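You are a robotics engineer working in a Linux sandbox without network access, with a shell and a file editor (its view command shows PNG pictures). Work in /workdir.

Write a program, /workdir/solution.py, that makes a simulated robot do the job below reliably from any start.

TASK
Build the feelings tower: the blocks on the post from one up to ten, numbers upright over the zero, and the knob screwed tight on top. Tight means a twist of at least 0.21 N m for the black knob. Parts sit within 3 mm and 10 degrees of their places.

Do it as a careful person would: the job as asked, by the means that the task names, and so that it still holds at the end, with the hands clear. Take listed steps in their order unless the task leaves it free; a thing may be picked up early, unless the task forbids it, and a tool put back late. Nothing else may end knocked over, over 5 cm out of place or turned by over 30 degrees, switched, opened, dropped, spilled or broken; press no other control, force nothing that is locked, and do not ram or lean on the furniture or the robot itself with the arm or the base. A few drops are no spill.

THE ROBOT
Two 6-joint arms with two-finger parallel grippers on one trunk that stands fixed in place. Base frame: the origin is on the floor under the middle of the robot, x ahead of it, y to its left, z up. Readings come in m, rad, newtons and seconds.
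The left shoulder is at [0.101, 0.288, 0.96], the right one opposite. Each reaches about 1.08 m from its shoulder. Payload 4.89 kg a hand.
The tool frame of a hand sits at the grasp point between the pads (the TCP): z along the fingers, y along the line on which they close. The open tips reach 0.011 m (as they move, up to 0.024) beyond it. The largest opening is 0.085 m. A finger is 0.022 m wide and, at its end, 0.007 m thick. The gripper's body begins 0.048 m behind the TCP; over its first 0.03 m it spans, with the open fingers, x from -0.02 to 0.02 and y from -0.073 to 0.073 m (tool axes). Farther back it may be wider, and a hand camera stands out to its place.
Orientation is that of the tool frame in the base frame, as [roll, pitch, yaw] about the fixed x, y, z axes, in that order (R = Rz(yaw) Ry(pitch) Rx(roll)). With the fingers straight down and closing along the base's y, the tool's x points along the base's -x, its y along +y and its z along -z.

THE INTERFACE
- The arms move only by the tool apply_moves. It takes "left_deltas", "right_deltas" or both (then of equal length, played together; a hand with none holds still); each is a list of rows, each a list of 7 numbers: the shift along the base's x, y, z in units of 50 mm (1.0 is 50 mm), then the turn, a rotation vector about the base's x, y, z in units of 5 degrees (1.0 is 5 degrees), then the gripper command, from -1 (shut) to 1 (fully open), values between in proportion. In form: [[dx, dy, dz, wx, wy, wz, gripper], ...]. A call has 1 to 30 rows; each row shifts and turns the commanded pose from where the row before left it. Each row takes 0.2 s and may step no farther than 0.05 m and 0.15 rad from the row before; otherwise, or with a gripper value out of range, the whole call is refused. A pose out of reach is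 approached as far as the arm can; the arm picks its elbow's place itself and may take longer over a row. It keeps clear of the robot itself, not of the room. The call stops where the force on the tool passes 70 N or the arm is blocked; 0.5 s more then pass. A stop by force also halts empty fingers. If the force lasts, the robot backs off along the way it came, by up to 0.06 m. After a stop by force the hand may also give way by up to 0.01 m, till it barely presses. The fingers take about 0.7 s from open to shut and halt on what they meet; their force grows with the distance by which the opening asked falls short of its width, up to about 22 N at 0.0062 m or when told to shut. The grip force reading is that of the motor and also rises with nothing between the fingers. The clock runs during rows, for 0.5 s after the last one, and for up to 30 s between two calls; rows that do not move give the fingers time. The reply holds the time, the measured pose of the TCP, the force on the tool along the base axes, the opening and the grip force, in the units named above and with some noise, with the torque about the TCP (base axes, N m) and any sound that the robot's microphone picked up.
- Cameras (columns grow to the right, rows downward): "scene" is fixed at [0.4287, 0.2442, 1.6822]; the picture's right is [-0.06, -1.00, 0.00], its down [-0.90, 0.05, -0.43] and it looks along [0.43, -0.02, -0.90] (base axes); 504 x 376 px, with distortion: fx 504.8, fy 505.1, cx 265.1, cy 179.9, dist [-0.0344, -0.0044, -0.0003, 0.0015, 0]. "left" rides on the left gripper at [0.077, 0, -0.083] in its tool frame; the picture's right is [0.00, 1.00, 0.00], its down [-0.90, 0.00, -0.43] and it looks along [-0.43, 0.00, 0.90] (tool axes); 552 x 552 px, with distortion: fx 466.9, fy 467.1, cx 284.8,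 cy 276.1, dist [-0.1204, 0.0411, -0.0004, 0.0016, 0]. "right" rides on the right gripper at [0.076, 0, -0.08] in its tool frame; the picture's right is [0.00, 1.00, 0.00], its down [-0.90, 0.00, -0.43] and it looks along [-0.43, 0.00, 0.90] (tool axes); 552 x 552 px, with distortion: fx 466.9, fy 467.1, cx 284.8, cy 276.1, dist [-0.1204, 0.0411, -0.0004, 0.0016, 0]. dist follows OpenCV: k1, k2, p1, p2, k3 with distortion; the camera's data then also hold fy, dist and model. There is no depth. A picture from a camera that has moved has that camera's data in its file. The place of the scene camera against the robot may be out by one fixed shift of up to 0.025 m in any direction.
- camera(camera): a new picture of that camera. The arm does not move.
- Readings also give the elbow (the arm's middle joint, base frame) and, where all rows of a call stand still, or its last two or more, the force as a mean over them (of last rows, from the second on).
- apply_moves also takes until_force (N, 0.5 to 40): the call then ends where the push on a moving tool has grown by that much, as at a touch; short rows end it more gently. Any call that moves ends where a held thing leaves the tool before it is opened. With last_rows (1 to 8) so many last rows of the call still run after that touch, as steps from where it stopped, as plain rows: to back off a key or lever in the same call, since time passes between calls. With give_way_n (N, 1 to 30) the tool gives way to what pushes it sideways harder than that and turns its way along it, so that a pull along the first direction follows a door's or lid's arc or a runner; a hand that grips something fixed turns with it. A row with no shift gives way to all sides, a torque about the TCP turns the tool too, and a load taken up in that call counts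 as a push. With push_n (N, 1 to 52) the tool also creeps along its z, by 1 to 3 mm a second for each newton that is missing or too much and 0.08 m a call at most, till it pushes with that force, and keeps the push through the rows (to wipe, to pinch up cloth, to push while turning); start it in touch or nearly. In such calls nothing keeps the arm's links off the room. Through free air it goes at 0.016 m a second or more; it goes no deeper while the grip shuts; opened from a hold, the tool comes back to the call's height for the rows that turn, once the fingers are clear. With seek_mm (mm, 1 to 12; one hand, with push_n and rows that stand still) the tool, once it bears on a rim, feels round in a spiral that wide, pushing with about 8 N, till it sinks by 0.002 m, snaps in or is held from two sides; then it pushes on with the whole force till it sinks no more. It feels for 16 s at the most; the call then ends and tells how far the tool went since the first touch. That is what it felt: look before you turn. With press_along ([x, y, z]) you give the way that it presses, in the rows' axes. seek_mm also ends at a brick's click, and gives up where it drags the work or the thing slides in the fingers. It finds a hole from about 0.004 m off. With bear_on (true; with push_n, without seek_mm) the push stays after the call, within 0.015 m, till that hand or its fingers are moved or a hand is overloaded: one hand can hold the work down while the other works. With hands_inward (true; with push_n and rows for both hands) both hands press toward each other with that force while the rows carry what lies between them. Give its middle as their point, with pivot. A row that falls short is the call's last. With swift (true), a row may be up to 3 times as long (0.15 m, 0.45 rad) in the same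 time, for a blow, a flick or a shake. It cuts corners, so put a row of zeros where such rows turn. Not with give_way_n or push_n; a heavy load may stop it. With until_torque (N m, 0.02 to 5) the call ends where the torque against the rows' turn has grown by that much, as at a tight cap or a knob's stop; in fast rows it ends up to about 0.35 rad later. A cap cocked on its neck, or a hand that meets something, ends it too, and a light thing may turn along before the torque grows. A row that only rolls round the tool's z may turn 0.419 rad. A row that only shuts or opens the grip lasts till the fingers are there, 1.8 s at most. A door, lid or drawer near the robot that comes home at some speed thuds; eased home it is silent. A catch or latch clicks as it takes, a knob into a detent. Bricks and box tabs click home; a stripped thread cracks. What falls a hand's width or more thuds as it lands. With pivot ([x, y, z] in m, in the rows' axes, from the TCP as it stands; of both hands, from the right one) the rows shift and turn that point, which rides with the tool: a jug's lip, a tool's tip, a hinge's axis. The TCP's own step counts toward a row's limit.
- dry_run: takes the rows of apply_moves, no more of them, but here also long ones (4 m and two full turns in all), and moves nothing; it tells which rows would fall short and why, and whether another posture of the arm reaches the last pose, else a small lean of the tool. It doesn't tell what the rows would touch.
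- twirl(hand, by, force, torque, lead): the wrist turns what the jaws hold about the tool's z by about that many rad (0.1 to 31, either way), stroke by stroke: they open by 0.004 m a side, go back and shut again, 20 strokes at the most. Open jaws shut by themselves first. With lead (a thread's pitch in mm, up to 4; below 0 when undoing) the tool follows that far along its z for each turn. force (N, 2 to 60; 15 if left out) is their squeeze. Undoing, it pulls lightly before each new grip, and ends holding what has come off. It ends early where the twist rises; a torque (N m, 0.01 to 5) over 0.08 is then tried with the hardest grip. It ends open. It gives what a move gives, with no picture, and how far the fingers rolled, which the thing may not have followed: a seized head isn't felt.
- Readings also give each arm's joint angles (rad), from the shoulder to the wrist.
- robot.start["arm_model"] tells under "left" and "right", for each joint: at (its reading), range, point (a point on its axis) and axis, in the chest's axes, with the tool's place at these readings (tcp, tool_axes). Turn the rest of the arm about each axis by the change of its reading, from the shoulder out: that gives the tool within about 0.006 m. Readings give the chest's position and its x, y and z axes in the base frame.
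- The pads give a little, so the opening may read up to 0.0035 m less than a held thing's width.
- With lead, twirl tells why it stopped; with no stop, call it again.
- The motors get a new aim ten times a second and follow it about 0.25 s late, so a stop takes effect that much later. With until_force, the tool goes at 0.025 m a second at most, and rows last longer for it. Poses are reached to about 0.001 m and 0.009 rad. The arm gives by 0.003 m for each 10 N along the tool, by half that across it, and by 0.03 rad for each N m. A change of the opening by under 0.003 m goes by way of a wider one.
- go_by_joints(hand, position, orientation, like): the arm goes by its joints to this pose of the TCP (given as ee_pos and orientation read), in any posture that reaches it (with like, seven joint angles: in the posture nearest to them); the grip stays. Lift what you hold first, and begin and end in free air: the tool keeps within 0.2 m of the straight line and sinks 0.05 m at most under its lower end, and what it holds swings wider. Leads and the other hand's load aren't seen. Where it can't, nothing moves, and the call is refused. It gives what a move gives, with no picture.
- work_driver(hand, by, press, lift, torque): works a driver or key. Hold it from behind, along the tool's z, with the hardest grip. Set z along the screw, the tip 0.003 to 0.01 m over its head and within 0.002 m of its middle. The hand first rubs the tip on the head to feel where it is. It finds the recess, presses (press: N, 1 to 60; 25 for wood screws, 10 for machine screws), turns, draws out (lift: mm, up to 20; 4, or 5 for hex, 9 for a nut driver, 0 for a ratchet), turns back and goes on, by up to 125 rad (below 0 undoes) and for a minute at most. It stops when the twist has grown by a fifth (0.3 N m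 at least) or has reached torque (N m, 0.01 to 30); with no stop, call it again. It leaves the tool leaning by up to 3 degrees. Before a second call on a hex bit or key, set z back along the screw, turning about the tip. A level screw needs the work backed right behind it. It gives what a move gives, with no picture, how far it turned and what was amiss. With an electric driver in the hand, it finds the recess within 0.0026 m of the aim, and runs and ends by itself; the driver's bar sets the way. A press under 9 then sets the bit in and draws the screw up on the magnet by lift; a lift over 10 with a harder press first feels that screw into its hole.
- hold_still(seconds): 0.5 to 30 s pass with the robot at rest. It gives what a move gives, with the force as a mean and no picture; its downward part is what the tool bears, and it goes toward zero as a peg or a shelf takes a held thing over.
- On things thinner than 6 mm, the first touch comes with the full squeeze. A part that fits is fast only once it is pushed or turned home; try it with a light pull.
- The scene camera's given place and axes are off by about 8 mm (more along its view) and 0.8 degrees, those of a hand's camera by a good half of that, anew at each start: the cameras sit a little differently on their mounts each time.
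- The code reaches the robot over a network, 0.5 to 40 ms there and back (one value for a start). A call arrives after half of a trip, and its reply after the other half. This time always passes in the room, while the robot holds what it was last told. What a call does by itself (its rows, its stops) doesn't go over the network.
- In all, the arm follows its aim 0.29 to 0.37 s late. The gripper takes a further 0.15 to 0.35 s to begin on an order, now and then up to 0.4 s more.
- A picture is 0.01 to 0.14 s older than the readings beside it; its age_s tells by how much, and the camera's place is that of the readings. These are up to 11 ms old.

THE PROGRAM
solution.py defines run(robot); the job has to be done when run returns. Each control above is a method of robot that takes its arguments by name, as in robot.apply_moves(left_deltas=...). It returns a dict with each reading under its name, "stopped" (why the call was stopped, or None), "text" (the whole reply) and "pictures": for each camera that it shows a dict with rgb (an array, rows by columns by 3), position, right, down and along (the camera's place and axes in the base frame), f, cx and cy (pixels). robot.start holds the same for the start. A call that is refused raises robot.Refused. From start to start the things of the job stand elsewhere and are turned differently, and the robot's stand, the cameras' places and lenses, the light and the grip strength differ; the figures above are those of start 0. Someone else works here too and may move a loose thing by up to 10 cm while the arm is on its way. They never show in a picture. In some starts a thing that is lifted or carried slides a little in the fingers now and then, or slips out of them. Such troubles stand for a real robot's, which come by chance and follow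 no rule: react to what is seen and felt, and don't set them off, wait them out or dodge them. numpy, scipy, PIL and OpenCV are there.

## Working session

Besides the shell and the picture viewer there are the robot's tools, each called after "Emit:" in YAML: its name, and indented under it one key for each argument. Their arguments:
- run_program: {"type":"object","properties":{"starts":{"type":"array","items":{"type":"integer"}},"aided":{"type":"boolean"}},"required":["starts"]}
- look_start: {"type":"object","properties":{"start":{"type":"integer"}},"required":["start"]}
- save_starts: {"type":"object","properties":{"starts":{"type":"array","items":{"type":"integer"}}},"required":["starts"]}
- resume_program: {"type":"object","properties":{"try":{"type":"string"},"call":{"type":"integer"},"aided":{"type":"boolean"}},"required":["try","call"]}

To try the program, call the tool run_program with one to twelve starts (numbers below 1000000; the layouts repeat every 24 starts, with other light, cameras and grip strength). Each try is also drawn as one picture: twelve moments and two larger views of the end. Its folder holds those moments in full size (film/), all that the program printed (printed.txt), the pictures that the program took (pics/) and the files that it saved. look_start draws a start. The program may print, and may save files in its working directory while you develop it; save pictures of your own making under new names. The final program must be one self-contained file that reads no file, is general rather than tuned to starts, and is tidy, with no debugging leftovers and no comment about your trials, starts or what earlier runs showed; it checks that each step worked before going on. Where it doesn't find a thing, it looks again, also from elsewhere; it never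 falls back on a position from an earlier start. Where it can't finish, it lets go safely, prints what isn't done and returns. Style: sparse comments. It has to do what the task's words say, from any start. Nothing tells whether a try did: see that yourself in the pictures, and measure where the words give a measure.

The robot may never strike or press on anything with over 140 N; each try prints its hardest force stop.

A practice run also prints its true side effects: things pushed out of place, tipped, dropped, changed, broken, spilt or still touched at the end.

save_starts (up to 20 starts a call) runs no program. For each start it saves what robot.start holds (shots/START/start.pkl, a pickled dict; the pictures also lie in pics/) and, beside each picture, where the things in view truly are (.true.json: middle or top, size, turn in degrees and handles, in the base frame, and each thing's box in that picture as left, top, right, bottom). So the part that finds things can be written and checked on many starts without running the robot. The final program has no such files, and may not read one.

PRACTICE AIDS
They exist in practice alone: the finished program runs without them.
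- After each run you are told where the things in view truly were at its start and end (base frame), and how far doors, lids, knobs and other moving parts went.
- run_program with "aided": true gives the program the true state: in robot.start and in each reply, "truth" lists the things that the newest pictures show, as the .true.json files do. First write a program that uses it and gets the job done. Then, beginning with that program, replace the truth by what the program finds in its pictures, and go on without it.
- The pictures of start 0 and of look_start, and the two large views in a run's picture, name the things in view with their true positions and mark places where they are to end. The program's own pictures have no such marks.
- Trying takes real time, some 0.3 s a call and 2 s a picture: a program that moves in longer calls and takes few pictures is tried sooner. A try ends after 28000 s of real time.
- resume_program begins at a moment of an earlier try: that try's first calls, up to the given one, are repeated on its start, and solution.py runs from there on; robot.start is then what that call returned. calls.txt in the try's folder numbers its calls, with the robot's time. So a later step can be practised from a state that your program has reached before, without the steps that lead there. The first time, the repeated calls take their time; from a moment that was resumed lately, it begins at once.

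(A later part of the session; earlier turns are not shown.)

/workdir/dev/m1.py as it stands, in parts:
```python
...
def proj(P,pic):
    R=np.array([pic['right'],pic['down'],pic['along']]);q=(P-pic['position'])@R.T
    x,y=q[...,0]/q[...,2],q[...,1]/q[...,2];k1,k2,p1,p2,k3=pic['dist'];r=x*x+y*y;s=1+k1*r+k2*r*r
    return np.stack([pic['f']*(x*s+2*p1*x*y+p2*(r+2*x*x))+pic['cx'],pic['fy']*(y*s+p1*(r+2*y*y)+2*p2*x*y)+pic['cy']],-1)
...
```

Emit:
run_program:
  starts: [1,2,4,10,11,12,15,16,18,19,21,23]
  aided: true

```text
start 1: the program ran to its end; ended at 21 s after 14 calls; force stops 0; side effects: none; picture: runs/006_start1/film.png
truly, at the start (base frame, m): tower stand middle [0.837, 0.175, 0.839], turned -178.0 degrees; number one block middle [0.806, 0.06, 0.739], turned -95.0 degrees; number two block middle [0.753, 0.401, 0.739], turned 179.0 degrees; number three block middle [0.71, 0.529, 0.739], turned 167.0 degrees; number four block middle [0.713, 0.151, 0.739], turned -27.0 degrees; number five block middle [0.913, 0.27, 0.739], turned -15.0 degrees; number six block middle [0.893, 0.07, 0.739], turned -174.0 degrees; number seven block middle [0.826, 0.405, 0.739], turned -103.0 degrees; number eight block middle [0.669, 0.262, 0.739], turned 95.0 degrees; number nine block middle [0.748, 0.313, 0.739], turned 156.0 degrees; number ten block middle [0.732, 0.053, 0.739], turned 2.0 degrees; black knob middle [0.91, 0.377, 0.741], turned -106.0 degrees; green plug middle [0.68, -0.052, 0.737], turned 0.0 degrees; blue plug middle [0.646, -0.128, 0.737], turned 0.0 degrees; door lever middle [0.439, 0.666, 1.021], turned to -0.0 degrees (shut 0.0, open 40.0); white plug middle [0.714, -0.128, 0.737], turned 0.0 degrees
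truly, at the end (base frame, m): tower stand middle [0.837, 0.175, 0.839], turned -178.0 degrees; number one block middle [0.806, 0.06, 0.739], turned -95.0 degrees; number two block middle [0.753, 0.401, 0.739], turned 179.0 degrees; number three block middle [0.71, 0.529, 0.739], turned 167.0 degrees; number four block middle [0.713, 0.151, 0.739], turned -27.0 degrees; number five block middle [0.913, 0.27, 0.739], turned -15.0 degrees; number six block middle [0.893, 0.07, 0.739], turned -174.0 degrees; number seven block middle [0.826, 0.405, 0.739], turned -103.0 degrees; number eight block middle [0.669, 0.262, 0.739], turned 95.0 degrees; number nine block middle [0.748, 0.313, 0.739], turned 156.0 degrees; number ten block middle [0.732, 0.053, 0.739], turned 2.0 degrees; black knob middle [0.91, 0.377, 0.741], turned -106.0 degrees; leaflet middle [1.068, 0.229, 0.863], turned -89.0 degrees; grey worry stone middle [0.975, 0.488, 0.74], turned -20.0 degrees; black worry stone middle [1.019, 0.556, 0.74], turned -11.0 degrees; blue plug middle [0.646, -0.128, 0.737], turned 0.0 degrees
truly, parts that move: door lever turns from 0 (shut) to 40 (open) degrees: -0 at the start, -0 to -0 on the way, -0 at the end; door turns from 0 (shut) to 100 (open) degrees: 0 at the start, 0 to 0 on the way, 0 at the end
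{}

start 2: the program ran to its end; ended at 20 s after 14 calls; force stops 0; side effects: none; picture: runs/006_start2/film.png
truly, at the start (base frame, m): tower stand middle [0.806, 0.146, 0.839], turned 4.0 degrees; number one block middle [0.93, 0.068, 0.739], turned 65.0 degrees; number two block middle [0.653, 0.245, 0.739], turned 161.0 degrees; number three block middle [0.9, 0.288, 0.739], turned 80.0 degrees; number four block middle [0.821, -0.007, 0.739], turned -13.0 degrees; number five block middle [0.802, 0.392, 0.739], turned -154.0 degrees; number six block middle [0.689, 0.131, 0.739], turned -150.0 degrees; number seven block middle [0.707, 0.372, 0.739], turned 149.0 degrees; number eight block middle [0.956, 0.173, 0.739], turned -86.0 degrees; number nine block middle [0.745, 0.271, 0.739], turned 26.0 degrees; number ten block middle [0.661, 0.008, 0.739], turned 170.0 degrees; black knob middle [0.825, 0.27, 0.741], turned -72.0 degrees; door lever middle [0.439, 0.616, 1.021], turned to -0.0 degrees (shut 0.0, open 40.0); green plug middle [0.68, -0.102, 0.737], turned 0.0 degrees; blue plug middle [0.646, -0.178, 0.737], turned 0.0 degrees; red plug middle [0.748, -0.102, 0.737], turned 0.0 degrees
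truly, at the end (base frame, m): tower stand middle [0.806, 0.146, 0.839], turned 4.0 degrees; number one block middle [0.93, 0.068, 0.739], turned 65.0 degrees; number two block middle [0.653, 0.245, 0.739], turned 161.0 degrees; number three block middle [0.9, 0.288, 0.739], turned 80.0 degrees; number four block middle [0.821, -0.007, 0.739], turned -13.0 degrees; number five block middle [0.802, 0.392, 0.739], turned -154.0 degrees; number six block middle [0.689, 0.131, 0.739], turned -150.0 degrees; number seven block middle [0.707, 0.372, 0.739], turned 149.0 degrees; number eight block middle [0.956, 0.173, 0.739], turned -86.0 degrees; number nine block middle [0.745, 0.271, 0.739], turned 26.0 degrees; number ten block middle [0.661, 0.008, 0.739], turned 170.0 degrees; black knob middle [0.825, 0.27, 0.741], turned -72.0 degrees; grey worry stone middle [0.975, 0.438, 0.74], turned -20.0 degrees; black worry stone middle [1.019, 0.506, 0.74], turned -11.0 degrees; white worry stone middle [1.063, 0.438, 0.74], turned -2.0 degrees; blue plug middle [0.646, -0.178, 0.737], turned 0.0 degrees
truly, parts that move: door lever turns from 0 (shut) to 40 (open) degrees: -0 at the start, -0 to -0 on the way, -0 at the end
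{}

start 4: the program ran to its end; ended at 20 s after 14 calls; force stops 0; side effects: none; picture: runs/006_start4/film.png
truly, at the start (base frame, m): tower stand middle [0.793, 0.202, 0.839], turned -94.0 degrees; number one block middle [0.941, -0.02, 0.739], turned 15.0 degrees; number two block middle [0.723, 0.438, 0.739], turned 158.0 degrees; number three block middle [0.905, 0.308, 0.739], turned 104.0 degrees; number four block middle [0.666, 0.176, 0.739], turned -137.0 degrees; number five block middle [0.875, 0.498, 0.739], turned -72.0 degrees; number six block middle [0.9, 0.125, 0.739], turned 177.0 degrees; number seven block middle [0.725, 0.344, 0.739], turned -121.0 degrees; number eight block middle [0.804, 0.065, 0.739], turned 95.0 degrees; number nine block middle [0.826, 0.338, 0.739], turned -76.0 degrees; number ten block middle [0.658, 0.063, 0.739], turned -114.0 degrees; black knob middle [0.901, 0.205, 0.741], turned 136.0 degrees; blue plug middle [0.646, -0.128, 0.737], turned 0.0 degrees; green plug middle [0.68, -0.052, 0.737], turned 0.0 degrees; white plug middle [0.714, -0.128, 0.737], turned 0.0 degrees; red plug middle [0.748, -0.052, 0.737], turned 0.0 degrees
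truly, at the end (base frame, m): tower stand middle [0.793, 0.202, 0.839], turned -94.0 degrees; number one block middle [0.941, -0.02, 0.739], turned 15.0 degrees; number two block middle [0.723, 0.438, 0.739], turned 158.0 degrees; number three block middle [0.905, 0.308, 0.739], turned 104.0 degrees; number four block middle [0.666, 0.176, 0.739], turned -137.0 degrees; number five block middle [0.875, 0.498, 0.739], turned -72.0 degrees; number six block middle [0.9, 0.125, 0.739], turned 177.0 degrees; number seven block middle [0.725, 0.344, 0.739], turned -121.0 degrees; number eight block middle [0.804, 0.065, 0.739], turned 95.0 degrees; number nine block middle [0.826, 0.338, 0.739], turned -76.0 degrees; number ten block middle [0.658, 0.063, 0.739], turned -114.0 degrees; black knob middle [0.901, 0.205, 0.741], turned 136.0 degrees; leaflet middle [1.063, 0.235, 0.863], turned -90.0 degrees; grey worry stone middle [0.975, 0.488, 0.74], turned -20.0 degrees; white worry stone middle [1.063, 0.488, 0.74], turned -2.0 degrees; black worry stone middle [1.019, 0.556, 0.74], turned -11.0 degrees
{}

start 10: the program ran to its end; ended at 20 s after 14 calls; force stops 0; side effects: none; picture: runs/006_start10/film.png
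truly, at the start (base frame, m): tower stand middle [0.788, 0.166, 0.839], turned -95.0 degrees; number one block middle [0.948, 0.059, 0.739], turned -133.0 degrees; number two block middle [0.667, 0.368, 0.739], turned -38.0 degrees; number three block middle [0.899, 0.392, 0.739], turned -114.0 degrees; number four block middle [0.672, 0.152, 0.739], turned -103.0 degrees; number five block middle [0.826, 0.51, 0.739], turned 30.0 degrees; number six block middle [0.85, 0.039, 0.739], turned 35.0 degrees; number seven block middle [0.669, 0.279, 0.739], turned 110.0 degrees; number eight block middle [0.74, -0.022, 0.739], turned 167.0 degrees; number nine block middle [0.791, 0.335, 0.739], turned 135.0 degrees; number ten block middle [0.674, 0.079, 0.739], turned 9.0 degrees; black knob middle [0.904, 0.237, 0.741], turned 164.0 degrees; green plug middle [0.68, -0.102, 0.737], turned 0.0 degrees; blue plug middle [0.646, -0.178, 0.737], turned 0.0 degrees; white plug middle [0.714, -0.178, 0.737], turned 0.0 degrees; red plug middle [0.748, -0.102, 0.737], turned 0.0 degrees
truly, at the end (base frame, m): tower stand middle [0.788, 0.166, 0.839], turned -95.0 degrees; number one block middle [0.948, 0.059, 0.739], turned -133.0 degrees; number two block middle [0.667, 0.368, 0.739], turned -38.0 degrees; number three block middle [0.899, 0.392, 0.739], turned -114.0 degrees; number four block middle [0.672, 0.152, 0.739], turned -103.0 degrees; number five block middle [0.826, 0.51, 0.739], turned 30.0 degrees; number six block middle [0.85, 0.039, 0.739], turned 35.0 degrees; number seven block middle [0.669, 0.279, 0.739], turned 110.0 degrees; number eight block middle [0.74, -0.022, 0.739], turned 167.0 degrees; number nine block middle [0.791, 0.335,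 0.739], turned 135.0 degrees; number ten block middle [0.674, 0.079, 0.739], turned 9.0 degrees; black knob middle [0.904, 0.237, 0.741], turned 164.0 degrees; grey worry stone middle [0.975, 0.438, 0.74], turned -20.0 degrees; black worry stone middle [1.019, 0.506, 0.74], turned -11.0 degrees; white worry stone middle [1.063, 0.438, 0.74], turned -2.0 degrees; blue plug middle [0.646, -0.178, 0.737], turned 0.0 degrees
{}

start 11: the program ran to its end; ended at 21 s after 14 calls; force stops 0; side effects: none; picture: runs/006_start11/film.png
truly, at the start (base frame, m): tower stand middle [0.816, 0.261, 0.839], turned -142.0 degrees; number one block middle [0.836, 0.054, 0.739], turned -55.0 degrees; number two block middle [0.654, 0.253, 0.739], turned 9.0 degrees; number three block middle [0.961, 0.275, 0.739], turned 153.0 degrees; number four block middle [0.957, 0.161, 0.739], turned 74.0 degrees; number five block middle [0.813, 0.546, 0.739], turned -174.0 degrees; number six block middle [0.92, 0.076, 0.739], turned 69.0 degrees; number seven block middle [0.868, 0.397, 0.739], turned -6.0 degrees; number eight block middle [0.645, 0.338, 0.739], turned -19.0 degrees; number nine block middle [0.681, 0.51, 0.739], turned 40.0 degrees; number ten block middle [0.73, 0.112, 0.739], turned 152.0 degrees; black knob middle [0.723, 0.401, 0.741], turned 0.0 degrees; green plug middle [0.68, -0.052, 0.737], turned 0.0 degrees; blue plug middle [0.646, -0.128, 0.737], turned 0.0 degrees; red plug middle [0.748, -0.052, 0.737], turned 0.0 degrees; white plug middle [0.714, -0.128, 0.737], turned 0.0 degrees
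truly, at the end (base frame, m): tower stand middle [0.816, 0.261, 0.839], turned -142.0 degrees; number one block middle [0.836, 0.054, 0.739], turned -55.0 degrees; number two block middle [0.654, 0.253, 0.739], turned 9.0 degrees; number three block middle [0.961, 0.275, 0.739], turned 153.0 degrees; number four block middle [0.957, 0.161, 0.739], turned 74.0 degrees; number five block middle [0.813, 0.546, 0.739], turned -174.0 degrees; number six block middle [0.92, 0.076, 0.739], turned 69.0 degrees; number seven block middle [0.868, 0.397, 0.739], turned -6.0 degrees; number eight block middle [0.645, 0.338, 0.739], turned -19.0 degrees; number nine block middle [0.681, 0.51, 0.739], turned 40.0 degrees; number ten block middle [0.73, 0.112, 0.739], turned 152.0 degrees; black knob middle [0.723, 0.401, 0.741], turned 0.0 degrees; grey worry stone middle [0.975, 0.488, 0.74], turned -20.0 degrees; black worry stone middle [1.019, 0.556, 0.74], turned -11.0 degrees; leaflet middle [1.119, 0.134, 0.863], turned -91.0 degrees; blue plug middle [0.646, -0.128, 0.737], turned 0.0 degrees
{}

start 12: the program ran to its end; ended at 20 s after 14 calls; force stops 0; side effects: none; picture: runs/006_start12/film.png
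truly, at the start (base frame, m): tower stand middle [0.808, 0.198, 0.839], turned 95.0 degrees; number one block middle [0.807, -0.024, 0.739], turned 6.0 degrees; number two block middle [0.922, 0.18, 0.739], turned -135.0 degrees; number three block middle [0.706, 0.205, 0.739], turned -118.0 degrees; number four block middle [0.637, 0.119, 0.739], turned -79.0 degrees; number five block middle [0.743, 0.37, 0.739], turned -25.0 degrees; number six block middle [0.897, 0.031, 0.739], turned -97.0 degrees; number seven block middle [0.918, 0.362, 0.739], turned 157.0 degrees; number eight block middle [0.764, 0.061, 0.739], turned -79.0 degrees; number nine block middle [0.917, 0.272, 0.739], turned -38.0 degrees; number ten block middle [0.671, 0.022, 0.739], turned -126.0 degrees; black knob middle [0.812, 0.32, 0.741], turned 75.0 degrees; door lever middle [0.439, 0.616, 1.021], turned to -0.0 degrees (shut 0.0, open 40.0); green plug middle [0.68, -0.102, 0.737], turned 0.0 degrees; blue plug middle [0.646, -0.178, 0.737], turned 0.0 degrees; white plug middle [0.714, -0.178, 0.737], turned 0.0 degrees
truly, at the end (base frame, m): tower stand middle [0.808, 0.198, 0.839], turned 95.0 degrees; number one block middle [0.807, -0.024, 0.739], turned 6.0 degrees; number two block middle [0.922, 0.18, 0.739], turned -135.0 degrees; number three block middle [0.706, 0.205, 0.739], turned -118.0 degrees; number four block middle [0.637, 0.119, 0.739], turned -79.0 degrees; number five block middle [0.743, 0.37, 0.739], turned -25.0 degrees; number six block middle [0.897, 0.031, 0.739], turned -97.0 degrees; number seven block middle [0.918, 0.362, 0.739], turned 157.0 degrees; number eight block middle [0.764, 0.061, 0.739], turned -79.0 degrees; number nine block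 middle [0.917, 0.272, 0.739], turned -38.0 degrees; number ten block middle [0.671, 0.022, 0.739], turned -126.0 degrees; black knob middle [0.812, 0.32, 0.741], turned 75.0 degrees; grey worry stone middle [0.975, 0.438, 0.74], turned -20.0 degrees; black worry stone middle [1.019, 0.506, 0.74], turned -11.0 degrees; white worry stone middle [1.063, 0.438, 0.74], turned -2.0 degrees; blue plug middle [0.646, -0.178, 0.737], turned 0.0 degrees
truly, parts that move: door lever turns from 0 (shut) to 40 (open) degrees: -0 at the start, -0 to -0 on the way, -0 at the end
{}

start 15: the program ran to its end; ended at 21 s after 14 calls; force stops 0; side effects: none; picture: runs/006_start15/film.png
truly, at the start (base frame, m): tower stand middle [0.875, 0.225, 0.839], turned 18.0 degrees; number one block middle [0.97, 0.002, 0.739], turned -138.0 degrees; number two block middle [0.742, 0.424, 0.739], turned -165.0 degrees; number three block middle [0.869, 0.455, 0.739], turned 30.0 degrees; number four block middle [0.711, 0.112, 0.739], turned 73.0 degrees; number five block middle [0.828, 0.352, 0.739], turned 48.0 degrees; number six block middle [0.926, 0.083, 0.739], turned -6.0 degrees; number seven block middle [0.698, 0.544, 0.739], turned -111.0 degrees; number eight block middle [0.823, 0.096, 0.739], turned 120.0 degrees; number nine block middle [0.732, 0.332, 0.739], turned -106.0 degrees; number ten block middle [0.674, 0.203, 0.739], turned 61.0 degrees; black knob middle [0.904, 0.369, 0.741], turned 48.0 degrees; green plug middle [0.68, -0.052, 0.737], turned 0.0 degrees; blue plug middle [0.646, -0.128, 0.737], turned 0.0 degrees; white plug middle [0.714, -0.128, 0.737], turned 0.0 degrees; red plug middle [0.748, -0.052, 0.737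], turned 0.0 degrees
truly, at the end (base frame, m): tower stand middle [0.875, 0.225, 0.839], turned 18.0 degrees; number one block middle [0.97, 0.002, 0.739], turned -138.0 degrees; number two block middle [0.742, 0.424, 0.739], turned -165.0 degrees; number three block middle [0.869, 0.455, 0.739], turned 30.0 degrees; number four block middle [0.711, 0.112, 0.739], turned 73.0 degrees; number five block middle [0.828, 0.352, 0.739], turned 48.0 degrees; number six block middle [0.926, 0.083, 0.739], turned -6.0 degrees; number seven block middle [0.698, 0.544, 0.739], turned -111.0 degrees; number eight block middle [0.823, 0.096, 0.739], turned 120.0 degrees; number nine block middle [0.732, 0.332, 0.739], turned -106.0 degrees; number ten block middle [0.674, 0.203, 0.739], turned 61.0 degrees; black knob middle [0.904, 0.369, 0.741], turned 48.0 degrees; grey worry stone middle [0.975, 0.488, 0.74], turned -20.0 degrees; leaflet middle [1.117, 0.174, 0.863], turned -91.0 degrees; white worry stone middle [1.063, 0.488, 0.74], turned -2.0 degrees; blue plug middle [0.646, -0.128, 0.737], turned 0.0 degrees
truly, parts that move: door turns from 0 (shut) to 100 (open) degrees: 0 at the start, 0 to 0 on the way, 0 at the end
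{}

start 16: the program ran to its end; ended at 22 s after 14 calls; force stops 0; side effects: none; picture: runs/006_start16/film.png
truly, at the start (base frame, m): tower stand middle [0.81, 0.302, 0.839], turned -90.0 degrees; number one block middle [0.917, 0.46, 0.739], turned -80.0 degrees; number two block middle [0.709, 0.45, 0.739], turned -172.0 degrees; number three block middle [0.788, 0.429, 0.739], turned 63.0 degrees; number four block middle [0.931, 0.385, 0.739], turned 131.0 degrees; number five block middle [0.761, 0.153, 0.739], turned -76.0 degrees; number six block middle [0.858, 0.156, 0.739], turned 78.0 degrees; number seven block middle [0.636, 0.44, 0.739], turned -15.0 degrees; number eight block middle [0.705, 0.298, 0.739], turned 158.0 degrees; number nine block middle [0.684, 0.576, 0.739], turned 172.0 degrees; number ten block middle [0.661, 0.134, 0.739], turned -96.0 degrees; black knob middle [0.833, 0.559, 0.741], turned 17.0 degrees; door lever middle [0.439, 0.766, 1.021], turned to -0.0 degrees (shut 0.0, open 40.0); door middle [0.15, 0.766, 0.999], turned to 0.0 degrees (shut 0.0, open 100.0); blue plug middle [0.646, -0.028, 0.737], turned 0.0 degrees; green plug middle [0.68, 0.048, 0.737], turned 0.0 degrees
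truly, at the end (base frame, m): tower stand middle [0.81, 0.302, 0.839], turned -90.0 degrees; number one block middle [0.917, 0.46, 0.739], turned -80.0 degrees; number two block middle [0.709, 0.45, 0.739], turned -172.0 degrees; number three block middle [0.788, 0.429, 0.739], turned 63.0 degrees; number four block middle [0.931, 0.385, 0.739], turned 131.0 degrees; number five block middle [0.761, 0.153, 0.739], turned -76.0 degrees; number six block middle [0.858, 0.156, 0.739], turned 78.0 degrees; number seven block middle [0.636, 0.44, 0.739], turned -15.0 degrees; number eight block middle [0.705, 0.298, 0.739], turned 158.0 degrees; number nine block middle [0.684, 0.576, 0.739], turned 172.0 degrees; number ten block middle [0.661, 0.134, 0.739], turned -96.0 degrees; black knob middle [0.833, 0.559, 0.741], turned 17.0 degrees; leaflet middle [1.102, 0.286, 0.863], turned -87.0 degrees; grey worry stone middle [0.975, 0.588, 0.74], turned -20.0 degrees; red plug middle [0.748, 0.048, 0.737], turned 0.0 degrees; green plug middle [0.68, 0.048, 0.737], turned 0.0 degrees
truly, parts that move: door lever turns from 0 (shut) to 40 (open) degrees: -0 at the start, -0 to -0 on the way, -0 at the end; door turns from 0 (shut) to 100 (open) degrees: 0 at the start, 0 to 0 on the way, 0 at the end
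{}

start 18: the program ran to its end; ended at 20 s after 14 calls; force stops 0; side effects: none; picture: runs/006_start18/film.png
truly, at the start (base frame, m): tower stand middle [0.811, 0.224, 0.839], turned 156.0 degrees; number one block middle [0.929, 0.019, 0.739], turned 154.0 degrees; number two block middle [0.886, 0.469, 0.739], turned 119.0 degrees; number three block middle [0.916, 0.392, 0.739], turned -131.0 degrees; number four block middle [0.777, 0.052, 0.739], turned 80.0 degrees; number five block middle [0.713, 0.434, 0.739], turned 34.0 degrees; number six block middle [0.884, 0.099, 0.739], turned -35.0 degrees; number seven block middle [0.691, 0.053, 0.739], turned -178.0 degrees; number eight block middle [0.682, 0.238, 0.739], turned -71.0 degrees; number nine block middle [0.667, 0.343, 0.739], turned 164.0 degrees; number ten block middle [0.632, -0.032, 0.739], turned 90.0 degrees; black knob middle [0.649, 0.509, 0.741], turned -82.0 degrees; green plug middle [0.68, -0.052, 0.737], turned 1.0 degrees; blue plug middle [0.646, -0.128, 0.737], turned 1.0 degrees; red plug middle [0.748, -0.052, 0.737], turned 1.0 degrees; white plug middle [0.714, -0.128, 0.737], turned 1.0 degrees
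truly, at the end (base frame, m): tower stand middle [0.811, 0.224, 0.839], turned 156.0 degrees; number one block middle [0.929, 0.019, 0.739], turned 154.0 degrees; number two block middle [0.886, 0.469, 0.739], turned 119.0 degrees; number three block middle [0.916, 0.392, 0.739], turned -131.0 degrees; number four block middle [0.777, 0.052, 0.739], turned 80.0 degrees; number five block middle [0.713, 0.434, 0.739], turned 34.0 degrees; number six block middle [0.884, 0.099, 0.739], turned -35.0 degrees; number seven block middle [0.691, 0.053, 0.739], turned -178.0 degrees; number eight block middle [0.682, 0.238, 0.739], turned -71.0 degrees; number nine block middle [0.667, 0.343, 0.739], turned 164.0 degrees; number ten block middle [0.632, -0.032, 0.739], turned 90.0 degrees; black knob middle [0.649, 0.509, 0.741], turned -82.0 degrees; grey worry stone middle [0.975, 0.488, 0.74], turned -20.0 degrees; white worry stone middle [1.063, 0.488, 0.74], turned -2.0 degrees; leaflet middle [1.13, 0.184, 0.863], turned -82.0 degrees; black worry stone middle [1.019, 0.556, 0.74], turned -11.0 degrees
{}

start 19: the program ran to its end; ended at 21 s after 14 calls; force stops 0; side effects: none; picture: runs/006_start19/film.png
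truly, at the start (base frame, m): tower stand middle [0.871, 0.221, 0.839], turned -3.0 degrees; number one block middle [0.813, 0.037, 0.739], turned 110.0 degrees; number two block middle [0.659, 0.277, 0.739], turned 110.0 degrees; number three block middle [0.795, 0.324, 0.739], turned -145.0 degrees; number four block middle [0.679, 0.108, 0.739], turned -27.0 degrees; number five block middle [0.655, 0.446, 0.739], turned 146.0 degrees; number six block middle [0.952, 0.081, 0.739], turned 164.0 degrees; number seven block middle [0.752, 0.21, 0.739], turned 103.0 degrees; number eight block middle [0.799, 0.109, 0.739], turned 180.0 degrees; number nine block middle [0.878, 0.502, 0.739], turned -127.0 degrees; number ten block middle [0.64, 0.025, 0.739], turned -177.0 degrees; black knob middle [0.738, 0.433, 0.741], turned -131.0 degrees; door lever middle [0.439, 0.666, 1.021], turned to -0.0 degrees (shut 0.0, open 40.0); green plug middle [0.68, -0.052, 0.737], turned 1.0 degrees; blue plug middle [0.646, -0.128, 0.737], turned 1.0 degrees; red plug middle [0.748, -0.052, 0.737], turned 1.0 degrees
truly, at the end (base frame, m): tower stand middle [0.871, 0.221, 0.839], turned -3.0 degrees; number one block middle [0.813, 0.037, 0.739], turned 110.0 degrees; number two block middle [0.659, 0.277, 0.739], turned 110.0 degrees; number three block middle [0.795, 0.324, 0.739], turned -145.0 degrees; number four block middle [0.679, 0.108, 0.739], turned -27.0 degrees; number five block middle [0.655, 0.446, 0.739], turned 146.0 degrees; number six block middle [0.952, 0.081, 0.739], turned 164.0 degrees; number seven block middle [0.752, 0.21, 0.739], turned 103.0 degrees; number eight block middle [0.799, 0.109, 0.739], turned 180.0 degrees; number nine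 block middle [0.878, 0.502, 0.739], turned -127.0 degrees; number ten block middle [0.64, 0.025, 0.739], turned -177.0 degrees; black knob middle [0.738, 0.433, 0.741], turned -131.0 degrees; grey worry stone middle [0.975, 0.488, 0.74], turned -20.0 degrees; white worry stone middle [1.063, 0.488, 0.74], turned -2.0 degrees; black worry stone middle [1.019, 0.556, 0.74], turned -11.0 degrees; leaflet middle [1.119, 0.135, 0.863], turned -93.0 degrees
truly, parts that move: door lever turns from 0 (shut) to 40 (open) degrees: -0 at the start, -0 to -0 on the way, -0 at the end; door turns from 0 (shut) to 100 (open) degrees: 0 at the start, 0 to 0 on the way, 0 at the end
{}

start 21: the program ran to its end; ended at 20 s after 14 calls; force stops 0; side effects: none; picture: runs/006_start21/film.png
truly, at the start (base frame, m): tower stand middle [0.897, 0.192, 0.839], turned -172.0 degrees; number one block middle [0.67, 0.192, 0.739], turned -73.0 degrees; number two block middle [0.832, 0.339, 0.739], turned 113.0 degrees; number three block middle [0.648, 0.353, 0.739], turned 129.0 degrees; number four block middle [0.73, 0.323, 0.739], turned 151.0 degrees; number five block middle [0.794, 0.079, 0.739], turned 121.0 degrees; number six block middle [0.754, 0.197, 0.739], turned 34.0 degrees; number seven block middle [0.76, 0.506, 0.739], turned 25.0 degrees; number eight block middle [0.943, 0.053, 0.739], turned -39.0 degrees; number nine block middle [0.848, 0.473, 0.739], turned -64.0 degrees; number ten block middle [0.66, 0.034, 0.739], turned -4.0 degrees; black knob middle [0.914, 0.335, 0.741], turned -74.0 degrees; green plug middle [0.68, -0.052, 0.737], turned 0.0 degrees; blue plug middle [0.646, -0.128, 0.737], turned 0.0 degrees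; red plug middle [0.748, -0.052, 0.737], turned 0.0 degrees; white plug middle [0.714, -0.128, 0.737], turned 0.0 degrees
truly, at the end (base frame, m): tower stand middle [0.897, 0.192, 0.839], turned -172.0 degrees; number one block middle [0.67, 0.192, 0.739], turned -73.0 degrees; number two block middle [0.832, 0.339, 0.739], turned 113.0 degrees; number three block middle [0.648, 0.353, 0.739], turned 129.0 degrees; number four block middle [0.73, 0.323, 0.739], turned 151.0 degrees; number five block middle [0.794, 0.079, 0.739], turned 121.0 degrees; number six block middle [0.754, 0.197, 0.739], turned 34.0 degrees; number seven block middle [0.76, 0.506, 0.739], turned 25.0 degrees; number eight block middle [0.943, 0.053, 0.739], turned -39.0 degrees; number nine block middle [0.848, 0.473, 0.739], turned -64.0 degrees; number ten block middle [0.66, 0.034, 0.739], turned -4.0 degrees; black knob middle [0.914, 0.335, 0.741], turned -74.0 degrees; grey worry stone middle [0.975, 0.488, 0.74], turned -20.0 degrees; white worry stone middle [1.063, 0.488, 0.74], turned -2.0 degrees; black worry stone middle [1.019, 0.556, 0.74], turned -11.0 degrees; leaflet middle [1.118, 0.138, 0.863], turned -92.0 degrees
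{}

start 23: the program ran to its end; ended at 21 s after 14 calls; force stops 0; side effects: none; picture: runs/006_start23/film.png
truly, at the start (base frame, m): tower stand middle [0.797, 0.307, 0.839], turned -175.0 degrees; number one block middle [0.766, 0.192, 0.739], turned 51.0 degrees; number two block middle [0.777, 0.485, 0.739], turned -118.0 degrees; number three block middle [0.903, 0.481, 0.739], turned 172.0 degrees; number four block middle [0.684, 0.259, 0.739], turned -77.0 degrees; number five block middle [0.678, 0.445, 0.739], turned 148.0 degrees; number six block middle [0.618, 0.246, 0.739], turned -90.0 degrees; number seven block middle [0.683, 0.528, 0.739], turned 102.0 degrees; number eight block middle [0.888, 0.172, 0.739], turned -46.0 degrees; number nine block middle [0.679, 0.367, 0.739], turned 172.0 degrees; number ten block middle [0.641, 0.135, 0.739], turned -101.0 degrees; black knob middle [0.735, 0.621, 0.741], turned 81.0 degrees; door lever middle [0.439, 0.766, 1.021], turned to -0.0 degrees (shut 0.0, open 40.0); green plug middle [0.68, 0.048, 0.737], turned 0.0 degrees; blue plug middle [0.646, -0.028, 0.737], turned 0.0 degrees; white plug middle [0.714, -0.028, 0.737], turned 0.0 degrees
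truly, at the end (base frame, m): tower stand middle [0.797, 0.307, 0.839], turned -175.0 degrees; number one block middle [0.766, 0.192, 0.739], turned 51.0 degrees; number two block middle [0.777, 0.485, 0.739], turned -118.0 degrees; number three block middle [0.903, 0.481, 0.739], turned 172.0 degrees; number four block middle [0.684, 0.259, 0.739], turned -77.0 degrees; number five block middle [0.678, 0.445, 0.739], turned 148.0 degrees; number six block middle [0.618, 0.246, 0.739], turned -90.0 degrees; number seven block middle [0.683, 0.528, 0.739], turned 102.0 degrees; number eight block middle [0.888, 0.172, 0.739], turned -46.0 degrees; number nine block middle [0.679, 0.367, 0.739], turned 172.0 degrees; number ten block middle [0.641, 0.135, 0.739], turned -101.0 degrees; black knob middle [0.735, 0.621, 0.741], turned 81.0 degrees; leaflet middle [1.113, 0.236, 0.863], turned -84.0 degrees; grey worry stone middle [0.975, 0.588, 0.74], turned -20.0 degrees; red plug middle [0.748, 0.048, 0.737], turned 0.0 degrees; green plug middle [0.68, 0.048, 0.737], turned 0.0 degrees
truly, parts that move: door lever turns from 0 (shut) to 40 (open) degrees: -0 at the start, -0 to -0 on the way, -0 at the end; door turns from 0 (shut) to 100 (open) degrees: 0 at the start, 0 to 0 on the way, 0 at the end
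{}
```

```bash
cd /workdir; ls -ld --time-style=full-iso runs/*/log.pkl | cut -c30-; cat runs/*/printed.txt | tail -12 | cut -c1-200
```

```text
9960 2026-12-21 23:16:19.444644066 +0000 runs/004_start0/log.pkl
4075 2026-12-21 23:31:19.956675101 +0000 runs/005_start0/log.pkl
1011 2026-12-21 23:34:45.248682177 +0000 runs/006_start1/log.pkl
0349 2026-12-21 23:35:01.584682740 +0000 runs/006_start10/log.pkl
0339 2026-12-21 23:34:58.332682627 +0000 runs/006_start11/log.pkl
0828 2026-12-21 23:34:59.760682677 +0000 runs/006_start12/log.pkl
0571 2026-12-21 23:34:45.829299686 +0000 runs/006_start15/log.pkl
0474 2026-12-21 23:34:44.848682163 +0000 runs/006_start16/log.pkl
0339 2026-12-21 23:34:43.084682102 +0000 runs/006_start18/log.pkl
1014 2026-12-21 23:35:18.344683317 +0000 runs/006_start19/log.pkl
0831 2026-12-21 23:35:00.452682701 +0000 runs/006_start2/log.pkl
0339 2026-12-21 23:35:17.572683291 +0000 runs/006_start21/log.pkl
0474 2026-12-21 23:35:18.728683330 +0000 runs/006_start23/log.pkl
0336 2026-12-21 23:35:12.692683122 +0000 runs/006_start4/log.pkl
{}
{}
{}
{}
{}
{}
{}
{}
{}
{}
{}
{}
```

```bash
cd /workdir; cat > dev/tr.py <<'EOF'
import json,pickle,glob,numpy as np
W='one two three four five six seven eight nine ten'.split()
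def truth(s):
    T={}
    for c in ['scene','left','right']:
        for t in json.load(open(f'/workdir/shots/{s%24}/pics/000_{c}.true.json'))['things']: T[t['name']]=t
    D={i+1:T[f'number {w} block'] for i,w in enumerate(W)}; D['knob']=T['black knob']; D['stand']=T['tower stand']
    return D
def survey(d):
    return [(t,o['pictures'][c],l) for t,c,o,l in pickle.load(open(d+'/log.pkl','rb'))]
EOF
cat > dev/m3.py <<'EOF'
import sys;sys.path.insert(0,'dev')
from tr import *; from m1 import proj; import cv2
rows=[];S={k:[] for k in list(range(1,11))+['stand','knob']}
for d in sorted(glob.glob('runs/006_*')):
    s=int(d.split('start')[1]);T=truth(s);L=survey(d)
    if s in(4,18,23): rows.append(np.hstack([p['rgb'][...,::-1] for t,p,l in L[1:]]))
    tabs=[]
    for t,p,l in L[1:]:
        im=p['rgb'].astype(float)
        g=np.stack(np.meshgrid(np.arange(.62,.95,.01),np.arange(0,.5,.01),[.73]),-1).reshape(-1,3);u=proj(g,p).round().astype(int)
        u=u[(u>0).all(1)&(u[:,0]<552)&(u[:,1]<350)];tab=np.median(im[u[:,1],u[:,0]],0);tabs.append(tab)
        for k in S:
            o=T[k];a=np.radians(o['yaw']);c=np.array(o['centre']);c[2]={'stand':.758,'knob':.751}.get(k,.748)
            q=c-{'stand':.04,'knob':0}.get(k,o['size'][0]/4+.004)*np.array([np.cos(a),np.sin(a),0])
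            if (q-p['position'])@p['along']<.05: continue
            x,y=proj(q,p).round().astype(int)
            if 20<x<530 and 20<y<350: S[k].append(np.r_[np.median(im[y-2:y+3,x-2:x+3].reshape(-1,3),0),tab])
    print(s,np.round(tabs).astype(int).tolist())
for k,v in S.items():
    v=np.array(v);c=v[:,:3]/v[:,3:]*100
    hsv=cv2.cvtColor((c/255).astype(np.float32)[None],cv2.COLOR_RGB2HSV)[0];h=(hsv[:,0]+40)%360-40
    print(k,len(v),'rgb',np.median(c,0).round(),'hue',np.percentile(h,[2,10,50,90,98]).round(1),'sat',np.percentile(hsv[:,1],[2,10,50,90,98]).round(2),'val',np.percentile(hsv[:,2]*255,[2,10,50,90,98]).round())
cv2.imwrite('v/a.png',cv2.resize(np.vstack(rows),None,fx=.58,fy=.58,interpolation=cv2.INTER_AREA))
EOF
python3 dev/m3.py
```

```text
1 [[83, 83, 79], [77, 77, 75], [71, 65, 56], [87, 86, 81], [81, 81, 77], [71, 69, 67]]
10 [[75, 78, 74], [71, 74, 72], [62, 58, 52], [72, 72, 66], [75, 77, 71], [66, 70, 66]]
11 [[106, 105, 96], [97, 96, 89], [88, 89, 78], [103, 102, 93], [110, 108, 99], [90, 90, 82]]
12 [[100, 101, 93], [100, 100, 95], [95, 88, 71], [109, 108, 97], [106, 105, 95], [96, 96, 90]]
15 [[80, 74, 66], [74, 72, 65], [66, 62, 52], [87, 82, 72], [81, 76, 66], [70, 67, 60]]
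16 [[97, 100, 93], [96, 96, 88], [71, 76, 64], [100, 102, 91], [103, 107, 94], [87, 88, 84]]
18 [[86, 89, 86], [88, 92, 90], [80, 84, 68], [81, 85, 78], [91, 94, 89], [72, 74, 72]]
19 [[115, 113, 100], [96, 95, 84], [87, 80, 68], [100, 97, 86], [106, 102, 91], [97, 97, 85]]
2 [[87, 105, 109], [82, 100, 107], [74, 81, 84], [79, 95, 99], [74, 89, 93], [78, 94, 100]]
21 [[110, 112, 104], [90, 93, 89], [86, 78, 67], [92, 93, 87], [98, 99, 92], [86, 90, 85]]
23 [[88, 89, 80], [80, 79, 64], [60, 59, 54], [93, 93, 78], [103, 103, 92], [69, 72, 58]]
4 [[102, 100, 90], [91, 90, 83], [93, 83, 66], [100, 96, 84], [93, 89, 81], [99, 98, 87]]
1 30 rgb [ 46.  72. 149.] hue [221.  221.9 223.7 227.6 235.9] sat [0.22 0.43 0.68 0.78 0.8 ] val [ 51.  74. 149. 198. 225.]
2 39 rgb [ 36.  92. 108.] hue [174.5 190.7 192.7 196.6 204.5] sat [0.07 0.4  0.67 0.79 0.82] val [ 37.  54. 108. 147. 163.]
3 39 rgb [ 37. 101.  58.] hue [133.  135.1 137.4 140.4 143.2] sat [0.31 0.45 0.58 0.66 0.74] val [ 33.  58. 101. 118. 131.]
4 38 rgb [104. 140.  69.] hue [ 86.5  87.5  91.   98.9 152. ] sat [0.24 0.41 0.54 0.65 0.7 ] val [ 60.  75. 140. 162. 180.]
5 38 rgb [164. 148.  31.] hue [49.8 50.8 52.5 55.3 58.6] sat [0.53 0.62 0.79 0.83 0.84] val [ 68.  74. 164. 194. 209.]
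6 37 rgb [195. 147.  45.] hue [ 36.6  37.1  40.4  43.2 105. ] sat [0.43 0.61 0.76 0.85 0.88] val [ 97. 146. 195. 233. 241.]
7 37 rgb [175.  88.  34.] hue [17.9 19.  24.1 26.8 27.8] sat [0.58 0.63 0.8  0.86 0.88] val [ 63.  78. 175. 202. 220.]
8 40 rgb [179.  66.  45.] hue [ 2.5  4.   7.6 10.  10.4] sat [0.48 0.53 0.73 0.79 0.8 ] val [ 89. 138. 179. 203. 245.]
9 41 rgb [131.  42.  46.] hue [-7.1 -6.1 -4.4 -3.5 -1.4] sat [0.45 0.49 0.66 0.76 0.76] val [ 38.  86. 131. 159. 165.]
10 31 rgb [106.  64. 120.] hue [268.5 272.7 281.2 287.9 289.6] sat [0.29 0.31 0.48 0.64 0.65] val [ 32.  49. 120. 145. 154.]
stand 48 rgb [147. 116.  82.] hue [25.4 27.4 30.5 34.8 53.8] sat [0.14 0.34 0.43 0.47 0.49] val [ 74.  91. 147. 170. 180.]
knob 38 rgb [41. 41. 44.] hue [ 48.  148.1 218.4 245.7 266.7] sat [0.02 0.04 0.09 0.18 0.23] val [10. 23. 44. 71. 94.]
```

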